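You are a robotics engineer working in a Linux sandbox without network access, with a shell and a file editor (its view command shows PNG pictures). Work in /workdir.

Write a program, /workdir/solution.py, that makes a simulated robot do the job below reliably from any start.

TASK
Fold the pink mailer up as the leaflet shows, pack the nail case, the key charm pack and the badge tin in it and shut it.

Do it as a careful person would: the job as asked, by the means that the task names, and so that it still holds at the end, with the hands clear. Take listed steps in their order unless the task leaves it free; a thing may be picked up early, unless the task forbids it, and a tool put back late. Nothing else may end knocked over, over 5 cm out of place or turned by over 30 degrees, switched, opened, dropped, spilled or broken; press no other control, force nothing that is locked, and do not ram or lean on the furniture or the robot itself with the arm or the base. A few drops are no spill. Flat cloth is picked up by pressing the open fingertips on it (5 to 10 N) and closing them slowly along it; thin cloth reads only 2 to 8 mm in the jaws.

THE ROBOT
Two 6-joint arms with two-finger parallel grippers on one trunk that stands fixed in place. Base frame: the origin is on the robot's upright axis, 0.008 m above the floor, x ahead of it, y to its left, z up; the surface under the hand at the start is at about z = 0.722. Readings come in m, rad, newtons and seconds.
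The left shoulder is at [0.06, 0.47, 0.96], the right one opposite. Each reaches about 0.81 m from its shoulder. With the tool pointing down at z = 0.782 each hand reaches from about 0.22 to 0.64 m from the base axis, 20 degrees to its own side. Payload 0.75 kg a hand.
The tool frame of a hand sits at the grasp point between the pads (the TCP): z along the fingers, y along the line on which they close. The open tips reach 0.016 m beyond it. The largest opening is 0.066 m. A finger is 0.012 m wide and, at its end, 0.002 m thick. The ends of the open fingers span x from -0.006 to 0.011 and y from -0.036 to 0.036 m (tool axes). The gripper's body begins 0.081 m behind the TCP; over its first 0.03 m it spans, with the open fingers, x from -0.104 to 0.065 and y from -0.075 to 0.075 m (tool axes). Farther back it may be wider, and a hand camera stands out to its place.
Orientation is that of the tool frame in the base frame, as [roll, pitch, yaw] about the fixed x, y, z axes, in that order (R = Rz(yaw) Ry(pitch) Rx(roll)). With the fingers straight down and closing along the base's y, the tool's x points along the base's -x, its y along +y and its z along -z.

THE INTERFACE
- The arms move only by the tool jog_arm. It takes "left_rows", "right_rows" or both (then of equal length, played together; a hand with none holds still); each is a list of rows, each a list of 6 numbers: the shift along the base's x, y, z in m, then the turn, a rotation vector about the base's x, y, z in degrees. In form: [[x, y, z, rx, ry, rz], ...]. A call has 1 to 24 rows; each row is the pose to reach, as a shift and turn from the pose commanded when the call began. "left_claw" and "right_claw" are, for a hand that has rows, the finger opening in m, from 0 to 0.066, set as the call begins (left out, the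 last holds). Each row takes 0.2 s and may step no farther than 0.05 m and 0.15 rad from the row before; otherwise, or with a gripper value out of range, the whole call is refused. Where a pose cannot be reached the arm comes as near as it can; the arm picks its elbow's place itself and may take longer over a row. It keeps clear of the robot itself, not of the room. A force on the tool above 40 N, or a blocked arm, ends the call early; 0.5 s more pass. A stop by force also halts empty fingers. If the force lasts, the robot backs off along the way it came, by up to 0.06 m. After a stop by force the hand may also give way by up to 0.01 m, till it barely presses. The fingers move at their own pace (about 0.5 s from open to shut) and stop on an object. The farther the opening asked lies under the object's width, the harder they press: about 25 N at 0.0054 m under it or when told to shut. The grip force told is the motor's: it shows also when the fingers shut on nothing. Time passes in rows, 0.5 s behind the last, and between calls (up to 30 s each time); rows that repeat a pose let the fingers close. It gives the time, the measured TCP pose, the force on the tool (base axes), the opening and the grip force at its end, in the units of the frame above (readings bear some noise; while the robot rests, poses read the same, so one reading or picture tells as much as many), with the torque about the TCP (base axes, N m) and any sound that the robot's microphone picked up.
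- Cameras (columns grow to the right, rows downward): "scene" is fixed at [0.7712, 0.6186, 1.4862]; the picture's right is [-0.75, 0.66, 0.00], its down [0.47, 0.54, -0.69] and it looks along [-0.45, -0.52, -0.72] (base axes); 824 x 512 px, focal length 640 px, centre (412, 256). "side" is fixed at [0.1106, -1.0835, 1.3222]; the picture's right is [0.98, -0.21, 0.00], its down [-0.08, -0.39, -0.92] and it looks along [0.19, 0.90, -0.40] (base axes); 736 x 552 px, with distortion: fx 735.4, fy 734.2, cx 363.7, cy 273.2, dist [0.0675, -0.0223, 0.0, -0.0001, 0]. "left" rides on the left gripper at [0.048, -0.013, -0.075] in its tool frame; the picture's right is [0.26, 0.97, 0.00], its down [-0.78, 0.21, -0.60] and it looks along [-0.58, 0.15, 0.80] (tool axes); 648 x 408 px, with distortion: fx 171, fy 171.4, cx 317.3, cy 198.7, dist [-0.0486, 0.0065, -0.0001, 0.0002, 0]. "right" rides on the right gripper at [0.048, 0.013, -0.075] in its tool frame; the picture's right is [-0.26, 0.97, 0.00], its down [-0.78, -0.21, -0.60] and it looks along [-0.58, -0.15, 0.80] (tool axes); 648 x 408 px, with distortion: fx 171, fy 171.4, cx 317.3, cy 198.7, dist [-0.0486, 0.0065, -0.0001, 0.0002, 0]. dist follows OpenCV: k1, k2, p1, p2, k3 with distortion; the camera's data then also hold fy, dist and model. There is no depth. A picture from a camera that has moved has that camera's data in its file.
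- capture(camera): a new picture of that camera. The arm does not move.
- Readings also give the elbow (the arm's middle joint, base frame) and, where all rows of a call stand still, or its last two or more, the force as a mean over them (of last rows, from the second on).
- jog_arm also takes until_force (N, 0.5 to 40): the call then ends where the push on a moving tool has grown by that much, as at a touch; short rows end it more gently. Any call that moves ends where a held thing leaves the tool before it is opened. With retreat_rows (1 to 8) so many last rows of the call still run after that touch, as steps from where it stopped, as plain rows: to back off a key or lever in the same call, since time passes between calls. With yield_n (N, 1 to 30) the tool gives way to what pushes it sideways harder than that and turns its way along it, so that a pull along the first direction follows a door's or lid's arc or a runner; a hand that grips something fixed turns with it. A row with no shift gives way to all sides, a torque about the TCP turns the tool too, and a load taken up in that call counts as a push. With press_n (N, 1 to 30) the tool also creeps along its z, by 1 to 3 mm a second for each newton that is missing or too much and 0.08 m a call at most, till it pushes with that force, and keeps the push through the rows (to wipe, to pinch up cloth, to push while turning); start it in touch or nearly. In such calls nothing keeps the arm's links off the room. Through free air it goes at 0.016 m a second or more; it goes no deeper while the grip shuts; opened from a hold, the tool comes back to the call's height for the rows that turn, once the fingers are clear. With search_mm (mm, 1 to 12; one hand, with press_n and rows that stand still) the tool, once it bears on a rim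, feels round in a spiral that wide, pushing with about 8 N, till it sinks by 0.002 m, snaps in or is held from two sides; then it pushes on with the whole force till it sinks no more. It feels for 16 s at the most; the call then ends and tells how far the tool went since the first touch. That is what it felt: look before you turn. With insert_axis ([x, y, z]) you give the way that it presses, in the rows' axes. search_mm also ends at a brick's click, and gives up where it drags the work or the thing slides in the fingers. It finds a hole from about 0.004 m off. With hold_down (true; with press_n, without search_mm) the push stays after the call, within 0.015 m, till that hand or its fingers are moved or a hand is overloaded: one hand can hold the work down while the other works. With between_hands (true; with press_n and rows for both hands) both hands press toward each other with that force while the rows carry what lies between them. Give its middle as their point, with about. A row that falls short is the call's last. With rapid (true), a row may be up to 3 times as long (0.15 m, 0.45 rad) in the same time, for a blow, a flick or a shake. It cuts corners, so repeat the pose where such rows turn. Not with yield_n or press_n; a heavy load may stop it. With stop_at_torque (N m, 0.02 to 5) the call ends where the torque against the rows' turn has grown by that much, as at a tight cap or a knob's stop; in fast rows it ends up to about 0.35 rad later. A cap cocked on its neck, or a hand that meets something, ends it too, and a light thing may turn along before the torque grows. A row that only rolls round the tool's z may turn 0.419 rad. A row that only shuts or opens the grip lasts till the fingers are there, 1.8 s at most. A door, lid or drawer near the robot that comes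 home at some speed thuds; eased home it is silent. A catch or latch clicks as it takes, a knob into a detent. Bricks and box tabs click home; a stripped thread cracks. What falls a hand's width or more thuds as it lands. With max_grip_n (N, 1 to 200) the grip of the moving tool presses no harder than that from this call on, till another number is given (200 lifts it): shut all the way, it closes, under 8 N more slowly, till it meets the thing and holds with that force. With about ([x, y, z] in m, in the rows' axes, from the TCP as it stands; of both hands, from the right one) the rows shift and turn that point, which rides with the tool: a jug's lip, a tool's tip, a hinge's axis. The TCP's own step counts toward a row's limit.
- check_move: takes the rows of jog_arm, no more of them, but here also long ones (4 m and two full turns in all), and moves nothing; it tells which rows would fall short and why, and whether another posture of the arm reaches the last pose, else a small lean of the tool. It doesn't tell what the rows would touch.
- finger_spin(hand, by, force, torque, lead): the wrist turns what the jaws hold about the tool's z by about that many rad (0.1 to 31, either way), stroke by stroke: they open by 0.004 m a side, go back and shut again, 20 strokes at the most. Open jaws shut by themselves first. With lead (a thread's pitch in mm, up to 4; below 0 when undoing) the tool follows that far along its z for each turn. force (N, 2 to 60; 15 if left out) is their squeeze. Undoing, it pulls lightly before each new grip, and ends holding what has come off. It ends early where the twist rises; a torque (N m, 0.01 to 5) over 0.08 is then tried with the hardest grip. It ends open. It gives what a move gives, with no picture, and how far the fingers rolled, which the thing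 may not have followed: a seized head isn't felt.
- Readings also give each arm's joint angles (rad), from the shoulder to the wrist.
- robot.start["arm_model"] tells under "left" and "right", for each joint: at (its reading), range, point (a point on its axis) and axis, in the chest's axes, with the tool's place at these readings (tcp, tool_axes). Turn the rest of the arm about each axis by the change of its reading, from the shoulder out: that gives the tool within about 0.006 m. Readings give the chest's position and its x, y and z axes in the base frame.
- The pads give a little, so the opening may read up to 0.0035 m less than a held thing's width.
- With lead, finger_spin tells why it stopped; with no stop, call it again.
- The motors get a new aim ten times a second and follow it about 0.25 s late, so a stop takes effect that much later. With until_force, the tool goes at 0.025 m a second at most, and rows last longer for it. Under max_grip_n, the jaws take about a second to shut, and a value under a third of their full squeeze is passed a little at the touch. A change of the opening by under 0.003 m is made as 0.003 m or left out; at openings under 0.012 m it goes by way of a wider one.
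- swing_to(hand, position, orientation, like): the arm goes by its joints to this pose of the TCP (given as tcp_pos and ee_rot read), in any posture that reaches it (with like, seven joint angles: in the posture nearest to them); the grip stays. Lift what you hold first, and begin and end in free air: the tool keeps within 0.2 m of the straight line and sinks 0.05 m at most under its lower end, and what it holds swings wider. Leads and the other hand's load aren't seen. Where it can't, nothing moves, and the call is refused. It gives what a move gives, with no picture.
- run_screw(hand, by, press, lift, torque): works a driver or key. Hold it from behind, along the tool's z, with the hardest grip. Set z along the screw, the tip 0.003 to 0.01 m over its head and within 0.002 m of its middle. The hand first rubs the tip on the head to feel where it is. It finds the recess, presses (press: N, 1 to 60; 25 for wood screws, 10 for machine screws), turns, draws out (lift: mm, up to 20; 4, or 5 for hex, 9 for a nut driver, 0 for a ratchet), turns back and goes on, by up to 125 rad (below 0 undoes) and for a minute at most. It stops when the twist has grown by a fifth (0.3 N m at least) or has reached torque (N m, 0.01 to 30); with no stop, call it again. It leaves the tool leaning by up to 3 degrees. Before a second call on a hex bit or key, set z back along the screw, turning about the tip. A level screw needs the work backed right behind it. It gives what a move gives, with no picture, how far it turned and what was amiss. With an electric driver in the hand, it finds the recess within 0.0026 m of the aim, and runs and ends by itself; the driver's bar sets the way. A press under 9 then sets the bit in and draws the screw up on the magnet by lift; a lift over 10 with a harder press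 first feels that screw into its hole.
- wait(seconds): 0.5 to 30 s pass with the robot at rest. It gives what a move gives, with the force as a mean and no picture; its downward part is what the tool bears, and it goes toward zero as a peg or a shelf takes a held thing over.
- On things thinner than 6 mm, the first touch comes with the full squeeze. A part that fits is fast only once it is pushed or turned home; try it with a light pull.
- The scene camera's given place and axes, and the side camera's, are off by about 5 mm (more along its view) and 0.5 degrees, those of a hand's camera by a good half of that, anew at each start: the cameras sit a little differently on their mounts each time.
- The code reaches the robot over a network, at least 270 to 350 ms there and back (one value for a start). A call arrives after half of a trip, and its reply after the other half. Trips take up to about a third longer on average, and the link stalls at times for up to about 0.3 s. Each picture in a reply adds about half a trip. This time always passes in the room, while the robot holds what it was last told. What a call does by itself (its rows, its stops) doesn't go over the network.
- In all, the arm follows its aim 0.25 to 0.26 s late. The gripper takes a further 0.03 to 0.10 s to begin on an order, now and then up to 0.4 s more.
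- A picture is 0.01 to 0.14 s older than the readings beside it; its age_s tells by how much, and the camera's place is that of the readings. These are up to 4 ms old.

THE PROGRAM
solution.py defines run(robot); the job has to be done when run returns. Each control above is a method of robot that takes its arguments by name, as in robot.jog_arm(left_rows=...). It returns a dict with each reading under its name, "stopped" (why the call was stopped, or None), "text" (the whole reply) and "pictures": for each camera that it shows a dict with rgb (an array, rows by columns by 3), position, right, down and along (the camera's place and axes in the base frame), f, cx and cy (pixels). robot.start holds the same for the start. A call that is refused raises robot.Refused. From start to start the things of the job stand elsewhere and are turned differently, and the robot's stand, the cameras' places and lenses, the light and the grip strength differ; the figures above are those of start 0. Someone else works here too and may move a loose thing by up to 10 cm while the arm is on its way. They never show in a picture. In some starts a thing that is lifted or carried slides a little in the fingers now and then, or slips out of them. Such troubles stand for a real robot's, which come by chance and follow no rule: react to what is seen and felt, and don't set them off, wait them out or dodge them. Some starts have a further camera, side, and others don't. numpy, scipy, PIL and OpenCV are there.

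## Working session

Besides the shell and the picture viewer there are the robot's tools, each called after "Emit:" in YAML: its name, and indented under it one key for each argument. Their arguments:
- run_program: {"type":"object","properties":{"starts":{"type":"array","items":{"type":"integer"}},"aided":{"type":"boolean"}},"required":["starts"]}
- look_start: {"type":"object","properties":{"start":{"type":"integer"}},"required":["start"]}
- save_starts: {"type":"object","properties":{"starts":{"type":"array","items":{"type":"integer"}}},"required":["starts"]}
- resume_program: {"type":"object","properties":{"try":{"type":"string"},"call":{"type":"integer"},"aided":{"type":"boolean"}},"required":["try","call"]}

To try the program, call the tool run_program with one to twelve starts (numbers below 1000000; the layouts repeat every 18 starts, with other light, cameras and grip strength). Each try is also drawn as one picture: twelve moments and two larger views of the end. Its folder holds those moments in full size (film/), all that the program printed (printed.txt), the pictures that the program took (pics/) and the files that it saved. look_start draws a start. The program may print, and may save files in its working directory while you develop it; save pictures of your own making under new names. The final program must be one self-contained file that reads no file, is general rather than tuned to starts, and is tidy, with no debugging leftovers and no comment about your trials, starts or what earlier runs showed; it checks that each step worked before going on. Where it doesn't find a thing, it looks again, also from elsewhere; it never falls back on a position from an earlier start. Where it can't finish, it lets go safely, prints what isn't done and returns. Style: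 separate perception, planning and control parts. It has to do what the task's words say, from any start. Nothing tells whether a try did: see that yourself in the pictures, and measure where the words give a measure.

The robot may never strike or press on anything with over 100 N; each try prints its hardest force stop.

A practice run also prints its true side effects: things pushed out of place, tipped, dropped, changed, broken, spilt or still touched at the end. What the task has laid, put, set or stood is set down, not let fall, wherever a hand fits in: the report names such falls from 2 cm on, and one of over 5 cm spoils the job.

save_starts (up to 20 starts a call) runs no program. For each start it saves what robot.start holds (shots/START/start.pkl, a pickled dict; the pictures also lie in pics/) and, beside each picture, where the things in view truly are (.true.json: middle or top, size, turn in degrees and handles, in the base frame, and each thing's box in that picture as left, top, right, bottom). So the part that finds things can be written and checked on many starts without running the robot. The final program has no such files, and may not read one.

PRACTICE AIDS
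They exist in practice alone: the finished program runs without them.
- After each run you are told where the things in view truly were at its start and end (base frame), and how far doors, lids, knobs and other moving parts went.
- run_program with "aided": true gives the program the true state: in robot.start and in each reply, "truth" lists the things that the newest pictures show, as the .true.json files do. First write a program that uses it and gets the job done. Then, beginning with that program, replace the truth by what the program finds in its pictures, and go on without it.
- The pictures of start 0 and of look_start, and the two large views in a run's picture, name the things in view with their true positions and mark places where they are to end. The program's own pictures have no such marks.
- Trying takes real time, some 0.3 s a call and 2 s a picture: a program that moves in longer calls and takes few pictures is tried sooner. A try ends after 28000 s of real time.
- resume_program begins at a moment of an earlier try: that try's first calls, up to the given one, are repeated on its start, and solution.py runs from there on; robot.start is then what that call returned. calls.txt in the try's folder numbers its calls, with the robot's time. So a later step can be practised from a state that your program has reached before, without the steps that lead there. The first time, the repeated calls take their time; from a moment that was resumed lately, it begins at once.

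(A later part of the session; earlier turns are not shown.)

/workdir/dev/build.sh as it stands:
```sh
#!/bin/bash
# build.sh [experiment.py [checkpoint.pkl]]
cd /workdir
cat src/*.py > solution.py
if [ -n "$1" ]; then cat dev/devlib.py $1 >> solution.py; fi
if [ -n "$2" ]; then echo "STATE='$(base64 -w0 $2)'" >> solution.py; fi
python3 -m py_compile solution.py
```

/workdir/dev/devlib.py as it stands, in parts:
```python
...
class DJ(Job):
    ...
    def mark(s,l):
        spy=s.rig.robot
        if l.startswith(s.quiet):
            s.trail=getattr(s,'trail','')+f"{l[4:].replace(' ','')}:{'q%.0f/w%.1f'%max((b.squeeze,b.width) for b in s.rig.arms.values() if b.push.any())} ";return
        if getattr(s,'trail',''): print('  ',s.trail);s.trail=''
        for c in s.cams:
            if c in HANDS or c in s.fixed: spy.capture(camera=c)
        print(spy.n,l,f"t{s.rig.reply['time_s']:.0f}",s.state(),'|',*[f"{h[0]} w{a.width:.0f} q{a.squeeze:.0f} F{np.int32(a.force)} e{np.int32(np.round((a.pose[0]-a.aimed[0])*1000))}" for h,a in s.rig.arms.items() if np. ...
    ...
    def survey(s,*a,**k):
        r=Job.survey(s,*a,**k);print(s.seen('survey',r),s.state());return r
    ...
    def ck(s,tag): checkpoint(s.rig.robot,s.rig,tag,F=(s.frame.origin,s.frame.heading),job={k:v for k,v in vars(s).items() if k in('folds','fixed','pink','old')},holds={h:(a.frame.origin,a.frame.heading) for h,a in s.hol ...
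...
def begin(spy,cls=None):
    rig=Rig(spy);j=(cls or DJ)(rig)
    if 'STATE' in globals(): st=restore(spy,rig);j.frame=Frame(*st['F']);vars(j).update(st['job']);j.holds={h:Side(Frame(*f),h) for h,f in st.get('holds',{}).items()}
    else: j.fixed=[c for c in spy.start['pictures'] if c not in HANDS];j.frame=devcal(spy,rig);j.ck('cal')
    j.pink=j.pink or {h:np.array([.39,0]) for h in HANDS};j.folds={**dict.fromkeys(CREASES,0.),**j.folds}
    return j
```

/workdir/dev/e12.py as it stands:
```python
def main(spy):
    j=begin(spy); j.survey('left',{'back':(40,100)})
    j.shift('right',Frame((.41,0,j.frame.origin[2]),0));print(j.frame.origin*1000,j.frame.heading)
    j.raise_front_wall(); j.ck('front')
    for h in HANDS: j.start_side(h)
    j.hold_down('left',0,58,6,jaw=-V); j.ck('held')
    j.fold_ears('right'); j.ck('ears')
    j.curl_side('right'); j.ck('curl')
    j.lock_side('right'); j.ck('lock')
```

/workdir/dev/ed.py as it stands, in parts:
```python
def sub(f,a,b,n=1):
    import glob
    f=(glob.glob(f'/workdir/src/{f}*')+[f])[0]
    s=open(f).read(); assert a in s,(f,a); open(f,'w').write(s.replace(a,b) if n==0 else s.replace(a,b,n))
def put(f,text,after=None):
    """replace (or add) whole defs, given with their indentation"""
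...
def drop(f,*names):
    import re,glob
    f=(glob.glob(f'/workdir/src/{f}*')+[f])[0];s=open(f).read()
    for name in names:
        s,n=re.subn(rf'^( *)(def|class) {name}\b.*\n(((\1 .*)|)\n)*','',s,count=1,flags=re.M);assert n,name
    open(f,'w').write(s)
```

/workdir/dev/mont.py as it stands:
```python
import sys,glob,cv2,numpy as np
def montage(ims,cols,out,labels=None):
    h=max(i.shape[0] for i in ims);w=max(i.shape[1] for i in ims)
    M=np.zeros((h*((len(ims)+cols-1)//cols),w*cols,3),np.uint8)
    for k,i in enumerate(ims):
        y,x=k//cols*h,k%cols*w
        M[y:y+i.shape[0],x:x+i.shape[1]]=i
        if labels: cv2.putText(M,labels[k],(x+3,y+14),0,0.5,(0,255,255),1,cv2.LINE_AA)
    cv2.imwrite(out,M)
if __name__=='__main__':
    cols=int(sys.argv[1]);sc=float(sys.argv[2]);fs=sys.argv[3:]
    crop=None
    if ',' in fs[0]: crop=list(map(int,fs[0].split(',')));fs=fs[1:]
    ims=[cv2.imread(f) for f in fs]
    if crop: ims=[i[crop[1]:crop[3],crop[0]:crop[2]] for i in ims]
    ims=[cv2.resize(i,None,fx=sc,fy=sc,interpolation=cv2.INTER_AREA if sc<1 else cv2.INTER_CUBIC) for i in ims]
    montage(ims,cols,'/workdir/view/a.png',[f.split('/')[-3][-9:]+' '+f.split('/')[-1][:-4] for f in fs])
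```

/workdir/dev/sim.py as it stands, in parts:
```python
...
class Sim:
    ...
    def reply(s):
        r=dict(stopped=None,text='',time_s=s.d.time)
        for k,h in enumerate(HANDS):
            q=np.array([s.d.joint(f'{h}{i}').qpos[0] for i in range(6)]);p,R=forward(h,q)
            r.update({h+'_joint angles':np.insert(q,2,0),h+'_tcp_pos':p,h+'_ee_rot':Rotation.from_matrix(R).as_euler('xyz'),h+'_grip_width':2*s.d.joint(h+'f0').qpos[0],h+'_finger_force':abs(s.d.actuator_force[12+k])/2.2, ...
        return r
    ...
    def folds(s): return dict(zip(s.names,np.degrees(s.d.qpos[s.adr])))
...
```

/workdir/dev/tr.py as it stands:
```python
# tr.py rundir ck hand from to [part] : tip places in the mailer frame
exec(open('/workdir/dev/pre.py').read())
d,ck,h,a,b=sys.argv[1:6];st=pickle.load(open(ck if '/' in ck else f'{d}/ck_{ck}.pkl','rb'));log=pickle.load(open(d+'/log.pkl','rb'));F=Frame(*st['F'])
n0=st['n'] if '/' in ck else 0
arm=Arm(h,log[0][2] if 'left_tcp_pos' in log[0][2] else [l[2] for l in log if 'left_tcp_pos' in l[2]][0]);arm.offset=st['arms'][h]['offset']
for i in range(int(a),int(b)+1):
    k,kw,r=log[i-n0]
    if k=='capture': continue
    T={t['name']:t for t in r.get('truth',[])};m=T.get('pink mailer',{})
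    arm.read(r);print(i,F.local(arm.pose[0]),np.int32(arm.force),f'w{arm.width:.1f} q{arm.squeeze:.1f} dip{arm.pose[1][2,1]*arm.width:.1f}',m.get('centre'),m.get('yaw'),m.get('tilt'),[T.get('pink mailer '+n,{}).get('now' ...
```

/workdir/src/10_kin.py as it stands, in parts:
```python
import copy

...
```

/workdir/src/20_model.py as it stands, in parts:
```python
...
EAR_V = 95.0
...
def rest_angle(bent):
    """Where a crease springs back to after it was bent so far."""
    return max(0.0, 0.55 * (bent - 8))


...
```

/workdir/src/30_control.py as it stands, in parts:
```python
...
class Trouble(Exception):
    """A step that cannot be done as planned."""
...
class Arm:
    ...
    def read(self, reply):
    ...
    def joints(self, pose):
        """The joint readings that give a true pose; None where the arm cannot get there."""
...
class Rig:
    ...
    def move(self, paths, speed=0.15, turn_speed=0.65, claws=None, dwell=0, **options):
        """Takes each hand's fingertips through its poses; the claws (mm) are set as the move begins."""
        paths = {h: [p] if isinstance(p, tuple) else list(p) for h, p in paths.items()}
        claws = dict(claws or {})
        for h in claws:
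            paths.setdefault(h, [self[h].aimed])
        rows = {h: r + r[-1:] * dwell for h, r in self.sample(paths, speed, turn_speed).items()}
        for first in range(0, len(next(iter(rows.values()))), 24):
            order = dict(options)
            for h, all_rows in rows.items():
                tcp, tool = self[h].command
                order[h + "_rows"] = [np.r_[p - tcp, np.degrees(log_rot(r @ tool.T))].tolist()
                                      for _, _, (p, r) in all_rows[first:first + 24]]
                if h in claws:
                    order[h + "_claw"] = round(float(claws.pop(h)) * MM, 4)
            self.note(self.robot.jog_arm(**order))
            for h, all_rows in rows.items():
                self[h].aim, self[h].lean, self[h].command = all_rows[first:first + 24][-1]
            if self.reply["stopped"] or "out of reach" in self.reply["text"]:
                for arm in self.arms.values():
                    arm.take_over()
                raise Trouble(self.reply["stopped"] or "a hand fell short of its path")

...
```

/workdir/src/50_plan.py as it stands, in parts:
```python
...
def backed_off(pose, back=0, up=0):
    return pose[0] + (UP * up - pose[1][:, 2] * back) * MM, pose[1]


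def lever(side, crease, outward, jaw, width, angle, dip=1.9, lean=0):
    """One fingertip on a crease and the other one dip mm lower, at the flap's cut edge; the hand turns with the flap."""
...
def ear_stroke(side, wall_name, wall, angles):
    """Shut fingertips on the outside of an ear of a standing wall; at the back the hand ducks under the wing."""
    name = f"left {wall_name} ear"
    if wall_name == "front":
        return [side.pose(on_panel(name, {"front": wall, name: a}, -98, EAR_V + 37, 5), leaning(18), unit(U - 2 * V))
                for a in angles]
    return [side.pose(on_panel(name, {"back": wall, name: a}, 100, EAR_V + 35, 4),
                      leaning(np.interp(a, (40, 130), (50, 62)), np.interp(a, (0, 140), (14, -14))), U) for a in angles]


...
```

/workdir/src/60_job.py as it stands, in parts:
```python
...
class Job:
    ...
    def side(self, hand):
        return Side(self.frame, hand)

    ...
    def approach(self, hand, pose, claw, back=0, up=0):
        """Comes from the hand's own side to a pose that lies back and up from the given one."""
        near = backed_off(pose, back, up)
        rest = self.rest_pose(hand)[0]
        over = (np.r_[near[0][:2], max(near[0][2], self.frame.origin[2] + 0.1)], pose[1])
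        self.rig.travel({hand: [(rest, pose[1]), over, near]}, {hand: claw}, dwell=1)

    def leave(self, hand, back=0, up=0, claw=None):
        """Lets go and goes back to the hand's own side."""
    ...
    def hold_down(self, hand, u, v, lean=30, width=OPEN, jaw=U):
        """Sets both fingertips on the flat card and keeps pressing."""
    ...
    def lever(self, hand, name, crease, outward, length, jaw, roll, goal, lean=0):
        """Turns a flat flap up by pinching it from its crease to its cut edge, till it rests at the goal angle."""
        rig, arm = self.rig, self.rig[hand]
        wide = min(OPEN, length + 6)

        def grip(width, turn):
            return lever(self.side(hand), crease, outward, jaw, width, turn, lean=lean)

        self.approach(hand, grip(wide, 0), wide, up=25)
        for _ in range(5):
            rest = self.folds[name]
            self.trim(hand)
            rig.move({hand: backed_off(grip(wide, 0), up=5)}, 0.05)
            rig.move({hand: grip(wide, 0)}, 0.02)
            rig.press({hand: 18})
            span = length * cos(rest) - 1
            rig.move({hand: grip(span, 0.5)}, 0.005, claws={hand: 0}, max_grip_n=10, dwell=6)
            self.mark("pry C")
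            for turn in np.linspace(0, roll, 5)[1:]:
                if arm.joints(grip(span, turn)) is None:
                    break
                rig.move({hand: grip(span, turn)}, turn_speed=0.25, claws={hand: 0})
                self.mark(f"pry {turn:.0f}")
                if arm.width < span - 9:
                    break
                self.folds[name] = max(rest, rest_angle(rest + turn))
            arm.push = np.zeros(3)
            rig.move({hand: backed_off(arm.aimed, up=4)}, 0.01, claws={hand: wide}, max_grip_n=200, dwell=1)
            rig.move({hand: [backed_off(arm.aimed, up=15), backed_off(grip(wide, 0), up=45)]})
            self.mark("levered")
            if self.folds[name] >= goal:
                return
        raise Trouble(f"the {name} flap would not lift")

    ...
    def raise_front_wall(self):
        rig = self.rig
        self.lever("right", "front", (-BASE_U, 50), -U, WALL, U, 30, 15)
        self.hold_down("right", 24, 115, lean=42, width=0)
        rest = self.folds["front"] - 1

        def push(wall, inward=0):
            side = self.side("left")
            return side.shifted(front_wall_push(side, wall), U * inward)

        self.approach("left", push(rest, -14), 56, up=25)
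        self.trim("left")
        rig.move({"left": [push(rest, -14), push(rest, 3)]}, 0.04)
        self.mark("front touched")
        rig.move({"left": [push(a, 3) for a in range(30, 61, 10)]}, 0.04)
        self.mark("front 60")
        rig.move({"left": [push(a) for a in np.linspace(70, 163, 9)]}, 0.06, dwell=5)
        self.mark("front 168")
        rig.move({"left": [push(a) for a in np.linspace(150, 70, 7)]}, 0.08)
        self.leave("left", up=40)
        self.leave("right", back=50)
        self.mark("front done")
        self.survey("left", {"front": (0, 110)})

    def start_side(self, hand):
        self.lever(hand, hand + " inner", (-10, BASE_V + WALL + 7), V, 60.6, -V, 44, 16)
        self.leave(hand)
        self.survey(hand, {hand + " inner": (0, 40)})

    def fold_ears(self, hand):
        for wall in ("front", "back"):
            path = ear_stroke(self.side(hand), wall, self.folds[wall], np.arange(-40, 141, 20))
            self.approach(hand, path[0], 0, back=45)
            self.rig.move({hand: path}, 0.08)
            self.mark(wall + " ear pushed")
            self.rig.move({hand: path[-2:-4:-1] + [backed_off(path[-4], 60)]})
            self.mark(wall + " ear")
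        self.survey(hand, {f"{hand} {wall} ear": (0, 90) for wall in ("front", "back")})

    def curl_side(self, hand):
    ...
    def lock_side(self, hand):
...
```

Emit:
resume_program:
  try: "016_start8"
  call: 95
  aided: true

```text
start 8: the program ran to its end; ended at 262 s after 47 calls; force stops 0; side effects: none; picture: runs/024_start8/film.png
truly, at the start (base frame, m): pink mailer middle [0.322, 0.01, 0.737], turned -88.0 degrees; nail case middle [0.356, -0.318, 0.744], turned 114.0 degrees; pink mailer inside top [0.326, 0.01, 0.739], turned -88.0 degrees; key charm pack middle [0.466, -0.349, 0.745], turned 92.0 degrees; badge tin middle [0.431, 0.263, 0.745], turned 9.0 degrees; pink mailer right inner wall middle [0.33, -0.189, 0.737], turned to 0.0 degrees (shut 90.0, open 0.0); pink mailer right wall top middle [0.328, -0.155, 0.737], turned to 0.0 degrees (shut 90.0, open 0.0); pink mailer right outer wall middle [0.327, -0.12, 0.737], turned to -0.0 degrees (shut 90.0, open 0.0); pink mailer front wall middle [0.232, 0.006, 0.737], turned to -0.0 degrees (shut 90.0, open 0.0); pink mailer right front ear middle [0.238, -0.115, 0.737], turned to -0.0 degrees (shut 90.0, open 0.0); pink mailer left front ear middle [0.228, 0.127, 0.737], turned to -0.0 degrees (shut 90.0, open 0.0); pink mailer left outer wall middle [0.316, 0.14, 0.737], turned to -0.0 degrees (shut 90.0, open 0.0); pink mailer right back ear middle [0.416, -0.108, 0.737], turned to 0.0 degrees (shut 90.0, open 0.0); pink mailer left wall top middle [0.315, 0.175, 0.737], turned to 0.0 degrees (shut 90.0, open 0.0); pink mailer back wall middle [0.412, 0.014, 0.737], turned to -0.0 degrees (shut 90.0, open 0.0); pink mailer left back ear middle [0.406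, 0.135, 0.737], turned to 0.0 degrees (shut 90.0, open 0.0)
truly, at the end (base frame, m): pink mailer middle [0.395, 0.009, 0.737], turned -95.0 degrees; nail case middle [0.356, -0.318, 0.744], turned 114.0 degrees; pink mailer inside top [0.399, 0.008, 0.739], turned -95.0 degrees; key charm pack middle [0.466, -0.349, 0.745], turned 92.0 degrees; badge tin middle [0.433, 0.265, 0.745], turned 13.0 degrees; pink mailer right lid wing middle [0.471, -0.11, 0.855], turned to -0.1 degrees (shut 90.0, open 0.0); pink mailer left lid wing middle [0.492, 0.11, 0.855], turned to 0.0 degrees (shut 90.0, open 0.0); pink mailer right inner wall middle [0.376, -0.19, 0.738], turned to 0.2 degrees (shut 90.0, open 0.0); pink mailer left inner wall middle [0.413, 0.207, 0.737], turned to -0.0 degrees (shut 90.0, open 0.0); pink mailer right wall top middle [0.379, -0.156, 0.737], turned to -0.1 degrees (shut 90.0, open 0.0); pink mailer left wall top middle [0.41, 0.173, 0.737], turned to 0.0 degrees (shut 90.0, open 0.0); pink mailer left back ear middle [0.47, 0.123, 0.767], turned to 3.3 degrees (shut 90.0, open 0.0); pink mailer right back ear middle [0.453, -0.118, 0.766], turned to -9.0 degrees (shut 90.0, open 0.0); pink mailer right outer wall middle [0.382, -0.121, 0.737], turned to 0.1 degrees (shut 90.0, open 0.0); pink mailer left outer wall middle [0.407, 0.138, 0.737], turned to 0.1 degrees (shut 90.0, open 0.0); pink mailer right front ear middle [0.295, -0.104, 0.745], turned to 1.3 degrees (shut 90.0, open 0.0)
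truly, parts that move: pink mailer right inner wall turns from 90 (shut) to 0 (open) degrees: 0 at the start, 0 to 0.2 on the way, 0.2 at the end; pink mailer right wall top turns from 90 (shut) to 0 (open) degrees: 0 at the start, -0.1 to 0 on the way, -0.1 at the end; pink mailer right outer wall turns from 90 (shut) to 0 (open) degrees: -0 at the start, -0 to 0.2 on the way, 0.1 at the end; pink mailer front wall turns from 90 (shut) to 0 (open) degrees: -0 at the start, -0 to 35.3 on the way, 12.9 at the end; pink mailer right front ear turns from 90 (shut) to 0 (open) degrees: -0 at the start, -0 to 1.3 on the way, 1.3 at the end; pink mailer left front ear turns from 90 (shut) to 0 (open) degrees: -0 at the start, -0 to 0.9 on the way, 0.8 at the end; pink mailer left outer wall turns from 90 (shut) to 0 (open) degrees: -0 at the start, -0 to 0.7 on the way, 0.1 at the end; pink mailer right back ear turns from 90 (shut) to 0 (open) degrees: 0 at the start, -9.1 to 0 on the way, -9 at the end
```

```bash
cd /workdir; dev/o 200
```

```text
== runs/024_start8
97 survey [213.0, 0.94] d[-8. -5.3 0.5] -1.2 (395,10,-5) bw=80 lbe=4 rbe=-9
99 trim [122.0, 0.99] d[-5.4 -4. 0.9] -1.2 
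right 1.9 
P w65.9 q0.0 in[-58.8 50.2 2.2] F[ 7 14 16] T-0.74 h-2.0 a0.1 b80.1 0.394 t0 
C w63.6 q8.1 in[-59.4 50.9 2.1] F[ -6 -11 17] T-0.45 h-2.0 a0.3 b79.9 0.393 t0 
8 w63.6 q9.7 in[-59.3 50.7 2.4] F[ -8 -14 19] T-0.84 h5.9 a8.5 b79.9 0.393 t0 
14 w63.2 q8.5 in[-59.3 50.9 2.6] F[ -9 -14 19] T-0.92 h11.8 a14.4 b79.9 0.393 t0 
16 w63.2 q8.0 in[-59.3 50.7 2.5] F[ -9 -13 19] T-0.92 h14.0 a16.7 b79.9 0.393 t0 
18 w63.2 q8.3 in[-59.3 50.8 2.5] F[-10 -15 20] T-0.87 h16.0 a18.6 b79.9 0.393 t0 
20 w62.8 q7.7 in[-59.6 50.6 2.9] F[-10 -13 21] T-0.8 h18.0 a20.7 b79.9 0.393 t0 
22 w62.8 q8.7 in[-59.6 50.6 2.7] F[-10 -15 21] T-0.83 h20.0 a22.6 b79.9 0.393 t0 
26 w43.3 q0.1 in[-66.8 51.6 2.9] F[ 0 -1 15] T0.18 h24.4 a4.1 b78.7 0.39 t0 (396,9,-6) bw=78 fw=5
114 trim [97.0, 0.99] d[-5.5 -4.5 1. ] -0.7 f:0/5
right 2.7 
P w65.9 q0.0 in[-60.5 52.6 1.8] F[-4 -6 18] T-0.35 h-2.2 a4.9 b77.5 0.396 t0 
C w60.5 q8.7 in[-61.7 52.7 1.7] F[ -9 -15 22] T-0.4 h-2.5 a4.9 b77.3 0.395 t0 
8 w60.5 q8.4 in[-61.7 52.4 2.1] F[ -8 -13 26] T-0.95 h5.2 a12.4 b77.3 0.395 t0 
14 w60.5 q8.6 in[-61.6 52.3 2.1] F[-10 -16 21] T-0.78 h11.4 a18.6 b77.3 0.395 t0 
16 w60.5 q8.6 in[-61.5 52.4 2.2] F[-10 -14 19] T-0.77 h13.0 a20.2 b77.3 0.395 t0 
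18 w60.5 q9.0 in[-61.3 52.3 2.1] F[-11 -17 22] T-0.85 h15.4 a22.5 b77.3 0.395 t0 
20 w60.5 q8.9 in[-61.2 52. 2.4] F[-11 -16 21] T-0.8 h17.4 a24.5 b77.3 0.395 t0 
22 w60.5 q8.4 in[-61.2 52. 2.2] F[-11 -18 22] T-0.81 h19.2 a26.2 b77.3 0.395 t0 
26 w60.5 q7.6 in[-61.1 52.1 2.5] F[-12 -16 20] T-0.81 h23.1 a30.1 b77.3 0.395 t0 (395,9,-6) fw=10
129 trim [96.0, 0.99] d[-4.9 -5.1 0.5] -0.4 f:0/10
left 2.3 
P w65.5 q0.0 in[-60.6 51.8 3.3] F[ 3 -4 21] T-0.75 h-2.2 a9.5 b77.0 0.395 t0 
C w59.3 q9.3 in[-62. 51.8 3.4] F[-6 10 20] T-0.54 h-2.2 a9.6 b76.7 0.393 t0 
8 w59.3 q8.7 in[-62. 51.8 3.8] F[-9 14 21] T-0.86 h5.7 a17.5 b76.7 0.393 t0 
14 w59.3 q9.1 in[-61.7 51.9 4. ] F[-10 14 22] T-0.89 h11.5 a23.4 b76.7 0.393 t0 
16 w59.3 q9.3 in[-61.5 51.8 4.1] F[-11 13 21] T-0.85 h13.7 a25.4 b76.7 0.393 t0 
18 w59.3 q9.4 in[-61.3 51.4 4. ] F[-10 15 20] T-0.91 h15.8 a27.5 b76.7 0.393 t0 
20 w59.3 q9.7 in[-61.5 51.4 4.1] F[-12 15 23] T-0.9 h17.8 a29.6 b76.7 0.393 t0 
22 w59.3 q8.4 in[-61.1 51.7 4.3] F[-10 13 21] T-0.84 h19.9 a31.7 b76.7 0.393 t0 
26 w59.3 q8.8 in[-61.2 51.4 4.6] F[-10 15 21] T-0.88 h23.5 a35.3 b76.7 0.393 t0 (395,9,-5) fw=13
```

```bash
cd /workdir; cat > /tmp/p.py <<'EOF'
exec(open('/workdir/dev/ed.py').read())
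put('30','''
class Slipped(Trouble):
    """What a hand held has left it."""
''','Trouble')
sub('30','''                raise Trouble(self.reply["stopped"] or "a hand fell short of its path")''','''                why = self.reply["stopped"] or "a hand fell short of its path"
                raise (Slipped if "left the tool" in why else Trouble)(why)''')
sub('60','''            for turn in np.linspace(0, roll, 5)[1:]:
                if arm.joints(grip(span, turn)) is None:
                    break
                rig.move({hand: grip(span, turn)}, turn_speed=0.25, claws={hand: 0})
                self.mark(f"pry {turn:.0f}")
                if arm.width < span - 9:
                    break
                self.folds[name] = max(rest, rest_angle(rest + turn))
''','''            with contextlib.suppress(Slipped):
                for turn in np.linspace(0, roll, 5)[1:]:
                    if arm.joints(grip(span, turn)) is None:
                        break
                    rig.move({hand: grip(span, turn)}, turn_speed=0.25)
                    self.mark(f"pry {turn:.0f}")
                    if arm.width < span - 9:
                        break
                    self.folds[name] = max(rest, rest_angle(rest + turn) - 2)
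''')
sub('10','import copy','import contextlib\nimport copy')
EOF
python3 /tmp/p.py;  dev/build.sh dev/e12.py runs/016_start8/ck_back.pkl
```

```text
(no output)
```

Emit:
resume_program:
  try: "016_start8"
  call: 95
  aided: true

```text
start 8: the program ran to its end; ended at 437 s after 135 calls; force stops 0; side effects: order box is still touched; order box right side is still touched; order box right roll is still touched; order box right inner is still touched; picture: runs/025_start8/film.png
truly, at the start (base frame, m): pink mailer middle [0.322, 0.01, 0.737], turned -88.0 degrees; nail case middle [0.356, -0.318, 0.744], turned 114.0 degrees; pink mailer inside top [0.326, 0.01, 0.739], turned -88.0 degrees; key charm pack middle [0.466, -0.349, 0.745], turned 92.0 degrees; badge tin middle [0.431, 0.263, 0.745], turned 9.0 degrees; pink mailer right inner wall middle [0.33, -0.189, 0.737], turned to 0.0 degrees (shut 90.0, open 0.0); pink mailer right wall top middle [0.328, -0.155, 0.737], turned to 0.0 degrees (shut 90.0, open 0.0); pink mailer right outer wall middle [0.327, -0.12, 0.737], turned to -0.0 degrees (shut 90.0, open 0.0); pink mailer front wall middle [0.232, 0.006, 0.737], turned to -0.0 degrees (shut 90.0, open 0.0); pink mailer right front ear middle [0.238, -0.115, 0.737], turned to -0.0 degrees (shut 90.0, open 0.0); pink mailer left front ear middle [0.228, 0.127, 0.737], turned to -0.0 degrees (shut 90.0, open 0.0); pink mailer left outer wall middle [0.316, 0.14, 0.737], turned to -0.0 degrees (shut 90.0, open 0.0); pink mailer right back ear middle [0.416, -0.108, 0.737], turned to 0.0 degrees (shut 90.0, open 0.0); pink mailer left wall top middle [0.315, 0.175, 0.737], turned to 0.0 degrees (shut 90.0, open 0.0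); pink mailer back wall middle [0.412, 0.014, 0.737], turned to -0.0 degrees (shut 90.0, open 0.0); pink mailer left back ear middle [0.406, 0.135, 0.737], turned to 0.0 degrees (shut 90.0, open 0.0)
truly, at the end (base frame, m): pink mailer middle [0.425, 0.013, 0.737], turned -87.0 degrees; nail case middle [0.356, -0.318, 0.744], turned 114.0 degrees; pink mailer inside top [0.429, 0.013, 0.739], turned -87.0 degrees; key charm pack middle [0.466, -0.349, 0.745], turned 92.0 degrees; badge tin middle [0.438, 0.272, 0.745], turned 14.0 degrees; pink mailer right wall top middle [0.43, -0.079, 0.804], turned to -2.7 degrees (shut 90.0, open 0.0); pink mailer right inner wall middle [0.428, -0.051, 0.795], turned to 109.6 degrees (shut 90.0, open 0.0); pink mailer right outer wall middle [0.43, -0.082, 0.769], turned to 94.9 degrees (shut 90.0, open 0.0); pink mailer right front ear middle [0.38, -0.08, 0.776], turned to 100.3 degrees (shut 90.0, open 0.0); pink mailer left outer wall middle [0.417, 0.143, 0.738], turned to 0.7 degrees (shut 90.0, open 0.0); pink mailer front wall middle [0.352, 0.009, 0.765], turned to 63.0 degrees (shut 90.0, open 0.0); pink mailer left front ear middle [0.344, 0.13, 0.764], turned to -2.5 degrees (shut 90.0, open 0.0); pink mailer right back ear middle [0.51, -0.103, 0.761], turned to -8.0 degrees (shut 90.0, open 0.0); pink mailer back wall middle [0.5, 0.018, 0.764], turned to 58.3 degrees (shut 90.0, open 0.0); pink mailer left back ear middle [0.491, 0.138, 0.764], turned to 3.3 degrees (shut 90.0, open 0.0); pink mailer left wall top middle [0.415, 0.178, 0.738], turned to -0.2 degrees (shut 90.0, open 0.0)
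truly, parts that move: pink mailer right inner wall turns from 90 (shut) to 0 (open) degrees: 0 at the start, 0 to 109.6 on the way, 109.6 at the end; pink mailer right wall top turns from 90 (shut) to 0 (open) degrees: 0 at the start, -2.7 to 21.9 on the way, -2.7 at the end; pink mailer right outer wall turns from 90 (shut) to 0 (open) degrees: -0 at the start, -2.5 to 101.1 on the way, 94.9 at the end; pink mailer front wall turns from 90 (shut) to 0 (open) degrees: -0 at the start, -0 to 143.4 on the way, 63 at the end; pink mailer right front ear turns from 90 (shut) to 0 (open) degrees: -0 at the start, -13.7 to 112.2 on the way, 100.3 at the end; pink mailer left front ear turns from 90 (shut) to 0 (open) degrees: -0 at the start, -13.7 to 0.9 on the way, -2.5 at the end; pink mailer left outer wall turns from 90 (shut) to 0 (open) degrees: -0 at the start, -0 to 1.3 on the way, 0.7 at the end; pink mailer right back ear turns from 90 (shut) to 0 (open) degrees: 0 at the start, -10.1 to 0 on the way, -8 at the end
```

```bash
cd /workdir; dev/o 200
```

```text
== runs/025_start8
97 survey [215.0, 0.94] d[-7.9 -5.5 0.5] -1.2 (395,10,-5) bw=80 lbe=4 rbe=-9
107 survey [238.0, 0.7] d[-6.6 -4.2 0.5] -1.1 (410,9,-2) bw=77
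[403.4 4.8 736.5] -3.1247439921044786
109 trim [121.0, 0.92] d[-5.2 -4.1 0.9] -1.2 
 C:q8/w61.2 8:q9/w61.2 15:q9/w61.2 22:q9/w60.8 30:q8/w60.1 
120 levered t225 (410,8,-2) fw=8 | r w66 q0 F[10 19 -5] e[-1 2 0]
121 trim [127.0, 0.99] d[-5.4 -4. 1. ] -1.0 
 C:q9/w59.3 8:q9/w59.3 15:q10/w59.3 22:q9/w59.3 30:q9/w59.3 
132 levered t244 (411,8,-2) fw=12 | r w66 q0 F[10 17 -5] e[1 1 0]
138 trim [73.0, 0.99] d[-4.1 -5.5 0.7] -0.9 
140 front touched t260 (411,8,-2) | l w56 q1 F[-10 19 5] e[-5 0 0] r w0 q26 F[ 3 4 16] e[-1 1 0]
142 front 60 t263 (411,7,-2 tilt1) fw=53 | l w57 q2 F[-2 -2 -9] e[-9 -3 -4] r w0 q26 F[ 2 1 17] e[-1 1 0]
144 front 168 t268 (416,4,-2) fw=143 lfe=-14 rfe=-14 | l w55 q0 F[-15 25 17] e[-6 -9 14] r w0 q26 F[ 3 0 18] e[ 3 -3 0]
149 front done t280 (416,5,-2) fw=78 lfe=-2 rfe=-2 |
151 survey [198.0, 0.93] d[-7.8 -5.5 0.7] -1.3 (416,5,-2) 
CHECKPOINT front call 151
153 trim [79.0, 0.96] d[-5.8 -5.4 0. ] -1.1 
 C:q9/w60.5 11:q8/w60.1 22:q8/w59.7 33:q10/w58.5 44:q8/w58.1 
164 levered t308 (416,5,-2) liw=17 | l w66 q0 F[ 12 -10 -6] e[ 1 -1 0]
167 survey [191.0, 0.83] d[-8. -5.6 0. ] -1.3 (416,5,-2) 
169 trim [115.0, 0.93] d[-6.1 -4.1 -0. ] -1.3 
 C:q10/w60.5 11:q8/w60.1 22:q9/w59.7 33:q9/w58.5 44:q8/w58.1 
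180 levered t341 (416,6,-2) riw=17 | r w66 q0 F[12 10 -6] e[ 0 0 -1]
183 survey [206.0, 0.91] d[-6.5 -3.1 -0. ] -1.1 (416,6,-2) 
CHECKPOINT held call 188
191 front ear pushed t369 (425,14,3 tilt1) fw=103 rfe=19 row=-2 rwt=2 | l w66 q0 F[11 -4 18] e[6 6 2] r w0 q26 F[-12 -14 4] e[-3 -2 -3]
193 front ear t371 (426,14,3) fw=78 rfe=6 row=0 | l w66 q0 F[11 -6 19] e[6 6 2] r w0 q25 F[10 11 -5] e[-1 2 0]
196 back ear pushed t380 (426,14,3) bw=75 | l w66 q0 F[10 -6 20] e[6 5 2] r w0 q26 F[-7 -7 7] e[0 0 2]
198 back ear t383 (425,14,3) | l w66 q0 F[10 -4 19] e[6 5 2] r w0 q26 F[11 5 -9] e[-1 1 -1]
200 survey [209.0, 0.95] d[-6.4 -3.8 -0. ] -0.6 (425,14,3) 
CHECKPOINT ears call 200
204 side gripped t395 (425,14,3) riw=23 rwt=-0 | l w66 q0 F[10 -6 19] e[5 5 2] r w7 q33 F[-12 -6 9] e[1 1 0]
206 side lifted t400 (425,13,3) bw=64 fw=49 rfe=88 riw=7 row=87 rwt=-2 | l w66 q0 F[ 9 -5 21] e[5 5 2] r w2 q33 F[-14 -19 1] e[ 2 -4 -1]
211 survey [87.0, 0.69] d[ -0.2 -11.4 -0. ] -1.2 f:79/60 b:70/64 rfe:6/56 (425,13,3) fw=60 rfe=56 riw=18 row=45 rwt=1
CHECKPOINT curl call 211
214 side (68, 68) t419 (425,13,3) rfe=84 riw=26 row=80 rwt=6 | l w66 q0 F[ 9 -6 20] e[5 5 2] r w63 q0 F[-12 -10 6] e[ 0 -1 0]
216 side (91, 80) t421 (425,13,3) bw=59 rfe=109 riw=42 row=100 rwt=14 | l w66 q0 F[10 -6 20] e[5 5 2] r w60 q1 F[ 0 -2 -4] e[ 1 -1 5]
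218 side (91, 100) t423 (425,13,3) rfe=112 riw=64 row=101 rwt=21 | l w66 q0 F[10 -5 22] e[5 5 2] r w55 q0 F[-1 -2 -2] e[1 2 5]
220 side (91, 118) t425 (425,13,3) riw=71 | l w66 q0 F[ 9 -6 19] e[5 5 2] r w48 q1 F[-11 -13 12] e[ 3 7 14]
222 side (91, 134) t428 (425,13,3) riw=75 | l w66 q0 F[10 -6 20] e[5 5 2] r w41 q2 F[-10 -10 16] e[ 3 14 23]
224 side (91, 148) t430 (425,13,3) rfe=110 riw=83 rwt=14 | l w66 q0 F[ 9 -5 18] e[5 5 2] r w34 q9 F[-4 0 18] e[ 3 19 27]
226 side (91, 160) t432 (425,13,3) rfe=106 riw=98 row=98 rwt=2 | l w66 q0 F[ 9 -5 19] e[5 5 2] r w31 q24 F[-10 -9 19] e[ 3 20 30]
228 side (91, 170) t434 (425,13,3) fw=62 rfe=104 riw=102 rwt=0 | l w66 q0 F[ 9 -4 20] e[5 5 2] r w23 q20 F[ 5 15 14] e[ 4 18 33]
230 side (90, 180) t436 (425,13,3) rfe=101 riw=108 row=95 rwt=-2 | l w66 q0 F[10 -6 19] e[5 5 2] r w21 q29 F[-14 -11 24] e[ 4 20 34]
CHECKPOINT lock call 230
```

```bash
cd /workdir; python3 dev/tr.py runs/025_start8 runs/016_start8/ck_back.pkl right 188 198 "front wall" "right front ear"; cd runs/025_start8; python3 ../../dev/mont.py 2 1.5 330,60,760,400 $PWD/c191_scene.png $PWD/c196_scene.png
```

```text
188 [   2.7 -248.7  188.9] [14  6  0] w65.9 q0.0 dip0.0 [0.416, 0.006, 0.737] -92.0 0 [78.2, -2.5]
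189 [ -74.3 -142.8   75.8] [3 1 6] w0.0 q25.8 dip-0.0 [0.416, 0.006, 0.737] -92.0 0 [78.2, -2.5]
190 [-26.3 -79.6  41.5] [-12 -14   4] w0.0 q25.9 dip-0.0 [0.425, 0.014, 0.738] -87.0 1 [102.8, 19.0]
192 [ -14.2 -129.5  103. ] [10 11 -5] w0.0 q25.4 dip-0.0 [0.426, 0.014, 0.737] -87.0 0 [78.6, 5.7]
194 [ 124.1 -156.3   66.6] [-18  -7   5] w0.0 q26.2 dip0.0 [0.426, 0.014, 0.737] -87.0 0 [78.3, None]
195 [ 60.6 -75.4  48.8] [-7 -7  7] w0.0 q26.1 dip-0.0 [0.426, 0.014, 0.737] -87.0 0 [78.3, 5.7]
197 [  51.8 -158.3   81.5] [11  5 -9] w0.0 q26.3 dip-0.0 [0.426, 0.014, 0.737] -87.0 0 [78.3, 5.7]
```

View /workdir/view/a.png

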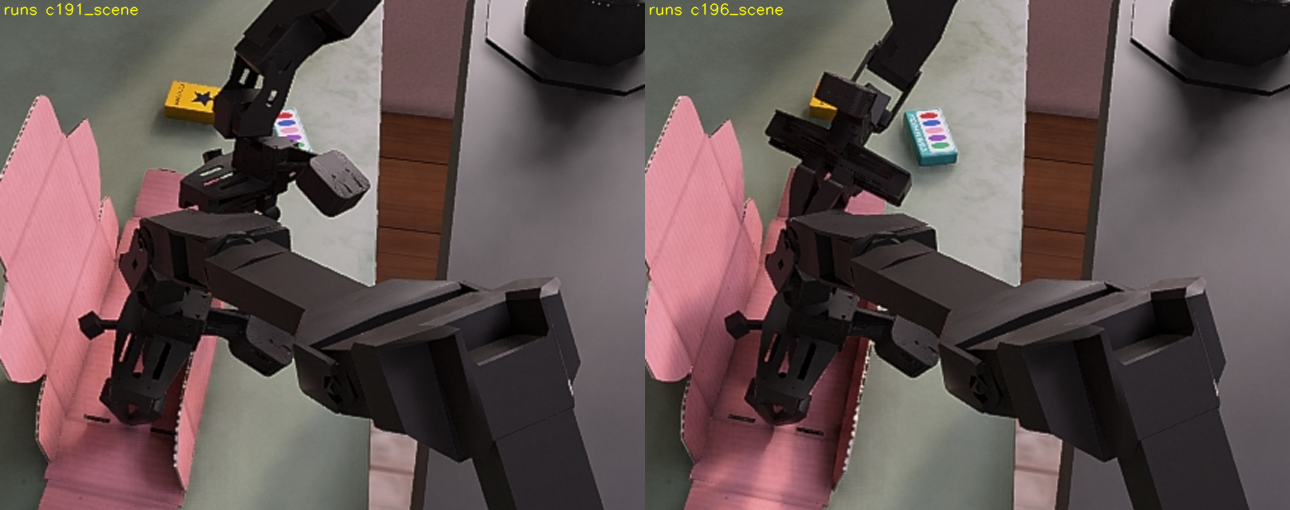

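```bash
cd /workdir; cat > /tmp/p.py <<'EOF'
exec(open('/workdir/dev/ed.py').read())
put('60','''
    def fold_ear(self, hand, wall):
        name = f"{hand} {wall} ear"
        path = ear_stroke(self.side(hand), wall, self.folds[wall], np.linspace(self.folds[name] - 32, 144, 10))
        self.approach(hand, path[0], 0, back=45)
        self.rig.move({hand: path[:4]}, 0.08)
        self.mark(wall + " ear begun")
        self.rig.move({hand: path[4:]}, 0.08)
        self.mark(wall + " ear pushed")
        self.rig.move({hand: path[-2:-4:-1] + [backed_off(path[-4], 60)]})
        self.survey(hand, {name: (-20, 100)})
''','start_side')
drop('60','fold_ears')
sub('50','-98, EAR_V + 37, 5)','-93, EAR_V + 39, 5)')
sub('50','100, EAR_V + 35, 4)','92, EAR_V + 39, 4)')
sub('60','return lever(self.side(hand), crease, outward, jaw, width, turn, lean=lean)','return lever(self.side(hand), crease - outward[:2] * min(rest / 3, 3), outward, jaw, width, turn, lean=lean)')
sub('60','''        self.approach(hand, grip(wide, 0), wide, up=25)''','''        rest = self.folds[name]
        self.approach(hand, grip(wide, 0), wide, up=25)''')
sub('60','U, 30, 15)','U, 32, 11)')
EOF
python3 /tmp/p.py
cat > dev/e12.py <<'EOF'
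def main(spy):
    j=begin(spy); j.leave('left',up=60)
    j.hold_down('left',-28,58,6,jaw=-V); j.survey('right'); j.ck('held')
    for w in('front','back'): j.fold_ear('right',w)
    j.ck('ears')
    j.curl_side('right'); j.ck('curl')
    j.lock_side('right'); j.ck('lock')
EOF
dev/build.sh dev/e12.py runs/025_start8/ck_held.pkl
```

```text
(no output)
```

Emit:
resume_program:
  try: "025_start8"
  call: 188
  aided: true

```text
start 8: the program ran to its end; ended at 446 s after 45 calls; force stops 0; side effects: order box is still touched; order box right side is still touched; order box right inner is still touched; picture: runs/026_start8/film.png
truly, at the start (base frame, m): pink mailer middle [0.322, 0.01, 0.737], turned -88.0 degrees; nail case middle [0.356, -0.318, 0.744], turned 114.0 degrees; pink mailer inside top [0.326, 0.01, 0.739], turned -88.0 degrees; key charm pack middle [0.466, -0.349, 0.745], turned 92.0 degrees; badge tin middle [0.431, 0.263, 0.745], turned 9.0 degrees; pink mailer right inner wall middle [0.33, -0.189, 0.737], turned to 0.0 degrees (shut 90.0, open 0.0); pink mailer right wall top middle [0.328, -0.155, 0.737], turned to 0.0 degrees (shut 90.0, open 0.0); pink mailer right outer wall middle [0.327, -0.12, 0.737], turned to -0.0 degrees (shut 90.0, open 0.0); pink mailer front wall middle [0.232, 0.006, 0.737], turned to -0.0 degrees (shut 90.0, open 0.0); pink mailer right front ear middle [0.238, -0.115, 0.737], turned to -0.0 degrees (shut 90.0, open 0.0); pink mailer left front ear middle [0.228, 0.127, 0.737], turned to -0.0 degrees (shut 90.0, open 0.0); pink mailer left outer wall middle [0.316, 0.14, 0.737], turned to -0.0 degrees (shut 90.0, open 0.0); pink mailer right back ear middle [0.416, -0.108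, 0.737], turned to 0.0 degrees (shut 90.0, open 0.0); pink mailer left wall top middle [0.315, 0.175, 0.737], turned to 0.0 degrees (shut 90.0, open 0.0); pink mailer back wall middle [0.412, 0.014, 0.737], turned to -0.0 degrees (shut 90.0, open 0.0); pink mailer left back ear middle [0.406, 0.135, 0.737], turned to 0.0 degrees (shut 90.0, open 0.0)
truly, at the end (base frame, m): pink mailer middle [0.415, 0.008, 0.737], turned -92.0 degrees; nail case middle [0.356, -0.318, 0.744], turned 114.0 degrees; pink mailer inside top [0.419, 0.008, 0.739], turned -92.0 degrees; key charm pack middle [0.466, -0.349, 0.745], turned 92.0 degrees; badge tin middle [0.438, 0.272, 0.745], turned 14.0 degrees; pink mailer right wall top middle [0.411, -0.084, 0.803], turned to 11.5 degrees (shut 90.0, open 0.0); pink mailer right inner wall middle [0.412, -0.056, 0.791], turned to 103.3 degrees (shut 90.0, open 0.0); pink mailer right outer wall middle [0.411, -0.088, 0.769], turned to 95.1 degrees (shut 90.0, open 0.0); pink mailer right front ear middle [0.364, -0.079, 0.775], turned to 102.5 degrees (shut 90.0, open 0.0); pink mailer right back ear middle [0.459, -0.083, 0.775], turned to 102.3 degrees (shut 90.0, open 0.0); pink mailer front wall middle [0.344, 0.011, 0.766], turned to 67.0 degrees (shut 90.0, open 0.0); pink mailer left front ear middle [0.348, 0.132, 0.765], turned to -2.5 degrees (shut 90.0, open 0.0); pink mailer left outer wall middle [0.42, 0.138, 0.737], turned to 0.2 degrees (shut 90.0, open 0.0); pink mailer left wall top middle [0.421, 0.173, 0.738], turned to -0.2 degrees (shut 90.0, open 0.0); pink mailer back wall middle [0.486, 0.005, 0.766], turned to 66.5 degrees (shut 90.0, open 0.0); pink mailer left back ear middle [0.489, 0.126, 0.766], turned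 to 3.3 degrees (shut 90.0, open 0.0)
truly, parts that move: pink mailer right inner wall turns from 90 (shut) to 0 (open) degrees: 0 at the start, 0 to 103.3 on the way, 103.3 at the end; pink mailer right wall top turns from 90 (shut) to 0 (open) degrees: 0 at the start, -2.5 to 33.6 on the way, 11.5 at the end; pink mailer right outer wall turns from 90 (shut) to 0 (open) degrees: -0 at the start, -0 to 98.2 on the way, 95.1 at the end; pink mailer front wall turns from 90 (shut) to 0 (open) degrees: -0 at the start, -0 to 143.4 on the way, 67 at the end; pink mailer right front ear turns from 90 (shut) to 0 (open) degrees: -0 at the start, -13.7 to 143 on the way, 102.5 at the end; pink mailer left front ear turns from 90 (shut) to 0 (open) degrees: -0 at the start, -13.7 to 0.9 on the way, -2.5 at the end; pink mailer left outer wall turns from 90 (shut) to 0 (open) degrees: -0 at the start, -0 to 0.7 on the way, 0.2 at the end; pink mailer right back ear turns from 90 (shut) to 0 (open) degrees: 0 at the start, -9.1 to 135.4 on the way, 102.3 at the end
```

```bash
cd /workdir; dev/o 200
```

```text
== runs/026_start8
196 survey [187.0, 0.91] d[-6.2 -3.1 -0. ] -1.0 (415,7,-2) 
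CHECKPOINT held call 196
199 front ear begun t382 (415,7,-2) fw=83 rfe=30 | l w66 q0 F[ 10 -16 18] e[0 1 2] r w0 q26 F[-11 -10 3] e[-3 1 -1]
201 front ear pushed t384 (416,7,-2) fw=69 rfe=143 | l w66 q0 F[ 11 -16 19] e[0 1 2] r w0 q26 F[ -9 -12 4] e[ 0 -2 0]
204 survey [212.0, 0.92] d[-7.9 -3.3 -0. ] -0.6 rfe:20/76 (416,7,-2) rfe=76
207 back ear begun t396 (416,7,-2) bw=87 rbe=12 | l w66 q0 F[ 10 -14 20] e[0 1 2] r w0 q26 F[ 16 5 -10] e[2 0 1]
209 back ear pushed t399 (415,7,-2) bw=67 rbe=135 | l w66 q0 F[ 10 -14 20] e[0 1 2] r w0 q26 F[-9 -8 7] e[-1 1 1]
212 survey [232.0, 0.87] d[-6.3 -4.3 -0. ] -0.8 rfe:21/76 rbe:35/71 (415,7,-2) rbe=71
CHECKPOINT ears call 212
216 side gripped t414 (415,8,-2) riw=22 | l w66 q0 F[ 9 -13 18] e[0 1 2] r w7 q33 F[-9 -6 9] e[ 0 2 -1]
218 side lifted t419 (415,7,-2) rbe=88 rfe=88 riw=7 row=87 rwt=-2 | l w66 q0 F[ 8 -12 20] e[-1 1 2] r w2 q33 F[-11 -17 0] e[ 0 -3 0]
223 survey [197.0, 0.8] d[-7.9 -6.3 -0. ] -1.3 rfe:23/76 (415,8,-2) rbe=71 rfe=76 riw=18 row=44 rwt=1
CHECKPOINT curl call 223
226 side (68, 68) t437 (414,8,-2) rbe=88 rfe=88 riw=22 row=86 rwt=4 | l w66 q0 F[ 7 -12 19] e[-1 1 2] r w63 q0 F[-12 -8 6] e[ 0 -1 1]
228 side (91, 80) t440 (414,8,-2) rbe=111 rfe=112 riw=42 row=98 rwt=25 | l w66 q0 F[ 8 -12 20] e[-1 1 2] r w60 q0 F[-1 -4 -4] e[ 2 -2 1]
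230 side (91, 100) t442 (414,8,-2) fw=67 riw=57 rwt=34 | l w66 q0 F[ 9 -11 19] e[-1 2 2] r w55 q0 F[-2 -3 -3] e[ 2 -1 2]
232 side (91, 118) t444 (414,8,-2) rbe=108 rfe=108 riw=76 row=96 rwt=31 | l w66 q0 F[ 9 -12 19] e[-1 2 2] r w48 q1 F[ -9 -12 7] e[3 3 7]
NOTE 233 ['stopped in row 1 (right hand): the held thing left the tool; the commanded pose is now the measured one']
Traceback (most recent call last):
 File "solution.py", line 1124, in run
 try: main(spy)
  ~~~~^^^^^
 File "solution.py", line 1180, in main
 j.lock_side('right'); j.ck('lock')
 ~~~~~~~~~~~^^^^^^^^^
 File "solution.py", line 1082, in lock_side
 roll((91, angle))
 ~~~~^^^^^^^^^^^^^
 File "solution.py", line 1075, in roll
 rig.move({hand: list(poses)}, 0.06, claws={hand: max(0, widths[-1] - squeeze)}, **options)
 ~~~~~~~~^^^^^^^^^^^^^^^^^^^^^^^^^^^^^^^^^^^^^^^^^^^^^^^^^^^^^^^^^^^^^^^^^^^^^^^^^^^^^^^^^^
 File "solution.py", line 420, in move
 raise (Slipped if "left the tool" in why else Trouble)(why)
<run_path>.Slipped: stopped in row 1 (right hand): the held thing left the tool; the commanded pose is now the measured one
```

```bash
cd /workdir; python3 dev/tr.py runs/026_start8 runs/025_start8/ck_held.pkl right 197 233 "front wall" "back wall" "right outer wall" "right wall top" "right inner wall" | cut -d' ' -f1- | sed 's/dip.*-9[0-9].0 [0-9]//' ; cd runs/026_start8; python3 ../../dev/mont.py 2 1 $PWD/c212_right.png $PWD/c223_right.png; ls film | head -20
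```

```text
197 [ -89.6 -138.1   72.2] [2 3 5] w0.0 q26.2  [78.2, 76.3, 0.0, -0.0, 16.7]
198 [ -56.3 -130.9   36.8] [-11 -10   3] w0.0 q25.7  [83.1, 76.3, 0.0, -0.0, 16.7]
200 [-39.8 -67.1  40.1] [ -9 -12   4] w0.0 q26.0  [70.0, 76.3, 0.0, -0.0, None]
202 [ -29.5 -119.8   96.3] [11 10 -6] w0.0 q25.5  [68.2, 76.3, -0.0, -0.0, 16.7]
203 [ -19.6 -238.8  188.1] [12  8 -2] w65.9 q0.1  [68.2, 76.3, None, None, None]
205 [ 107.8 -153.6   55.7] [-17  -6   5] w0.0 q25.4  [68.2, 76.3, -0.0, -0.0, 16.7]
206 [  59.9 -131.8   36.5] [ 16   5 -10] w0.0 q26.4  [68.2, 86.2, -0.0, -0.0, 16.7]
208 [ 40.1 -64.   40.8] [-9 -8  7] w0.0 q26.0  [68.2, 66.9, -0.0, -0.0, None]
210 [  29.  -152.9   73.4] [12  6 -9] w0.0 q26.1  [68.2, None, -0.0, -0.0, 16.7]
211 [ -18.4 -240.7  187.4] [12  6 -3] w65.9 q0.0  [68.2, 66.8, None, None, None]
213 [   0.2 -243.5   50. ] [-9 -2  5] w28.1 q0.1  [68.2, 66.8, -0.0, -0.0, 16.7]
214 [   0.  -210.3   16.3] [-10  -4   7] w28.1 q0.2  [68.2, 66.8, -0.0, -0.0, 16.7]
215 [   0.5 -209.5   16.5] [-9 -6  9] w7.4 q33.2  [68.2, 66.8, -0.0, -0.1, 21.6]
217 [  -0.6 -100.8  117.4] [-11 -17   0] w2.0 q33.4  [68.2, None, 87.0, -2.5, 6.6]
219 [  -1.3 -158.6   98.9] [13 13 -6] w2.0 q32.8  [68.2, None, 50.0, 0.9, 18.4]
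220 [  -1.7 -159.7   99.7] [13 10 -5] w29.6 q0.0  [68.2, None, 43.7, 0.9, 18.4]
221 [ -20.1 -239.8  187.8] [13  8  0] w29.6 q0.1  [68.2, 66.8, None, None, 18.4]
222 [ -18.8 -239.9  189.6] [12  6 -1] w65.9 q0.1  [68.2, 66.8, None, None, 18.4]
224 [  -5.6 -215.5   57.3] [-10  -5   6] w65.9 q0.0  [68.2, 66.8, 43.3, 0.9, 18.4]
225 [  -5.  -113.3   74.1] [-12  -8   6] w62.8 q0.1  [68.2, None, 85.8, 3.4, 21.5]
227 [ -2.8 -78.9  61.5] [-1 -4 -4] w59.7 q0.1  [68.0, None, 98.2, 24.1, 41.9]
229 [ -2.4 -77.1  53.2] [-2 -3 -3] w55.0 q0.4  [67.3, 66.5, 98.1, 33.5, 57.2]
231 [ -1.4 -74.6  49.2] [ -9 -12   7] w48.0 q0.8  [67.4, 66.6, 96.4, 31.6, 75.2]
233 [ -0.7 -75.8  50.8] [-1 -1  1] w37.4 q23.1  [67.0, 66.5, 95.2, 11.5, 102.9]
00_179s.png
01_201s.png
02_223s.png
03_263s.png
04_296s.png
05_333s.png
06_374s.png
07_385s.png
08_399s.png
09_438s.png
10_442s.png
11_446s.png
```

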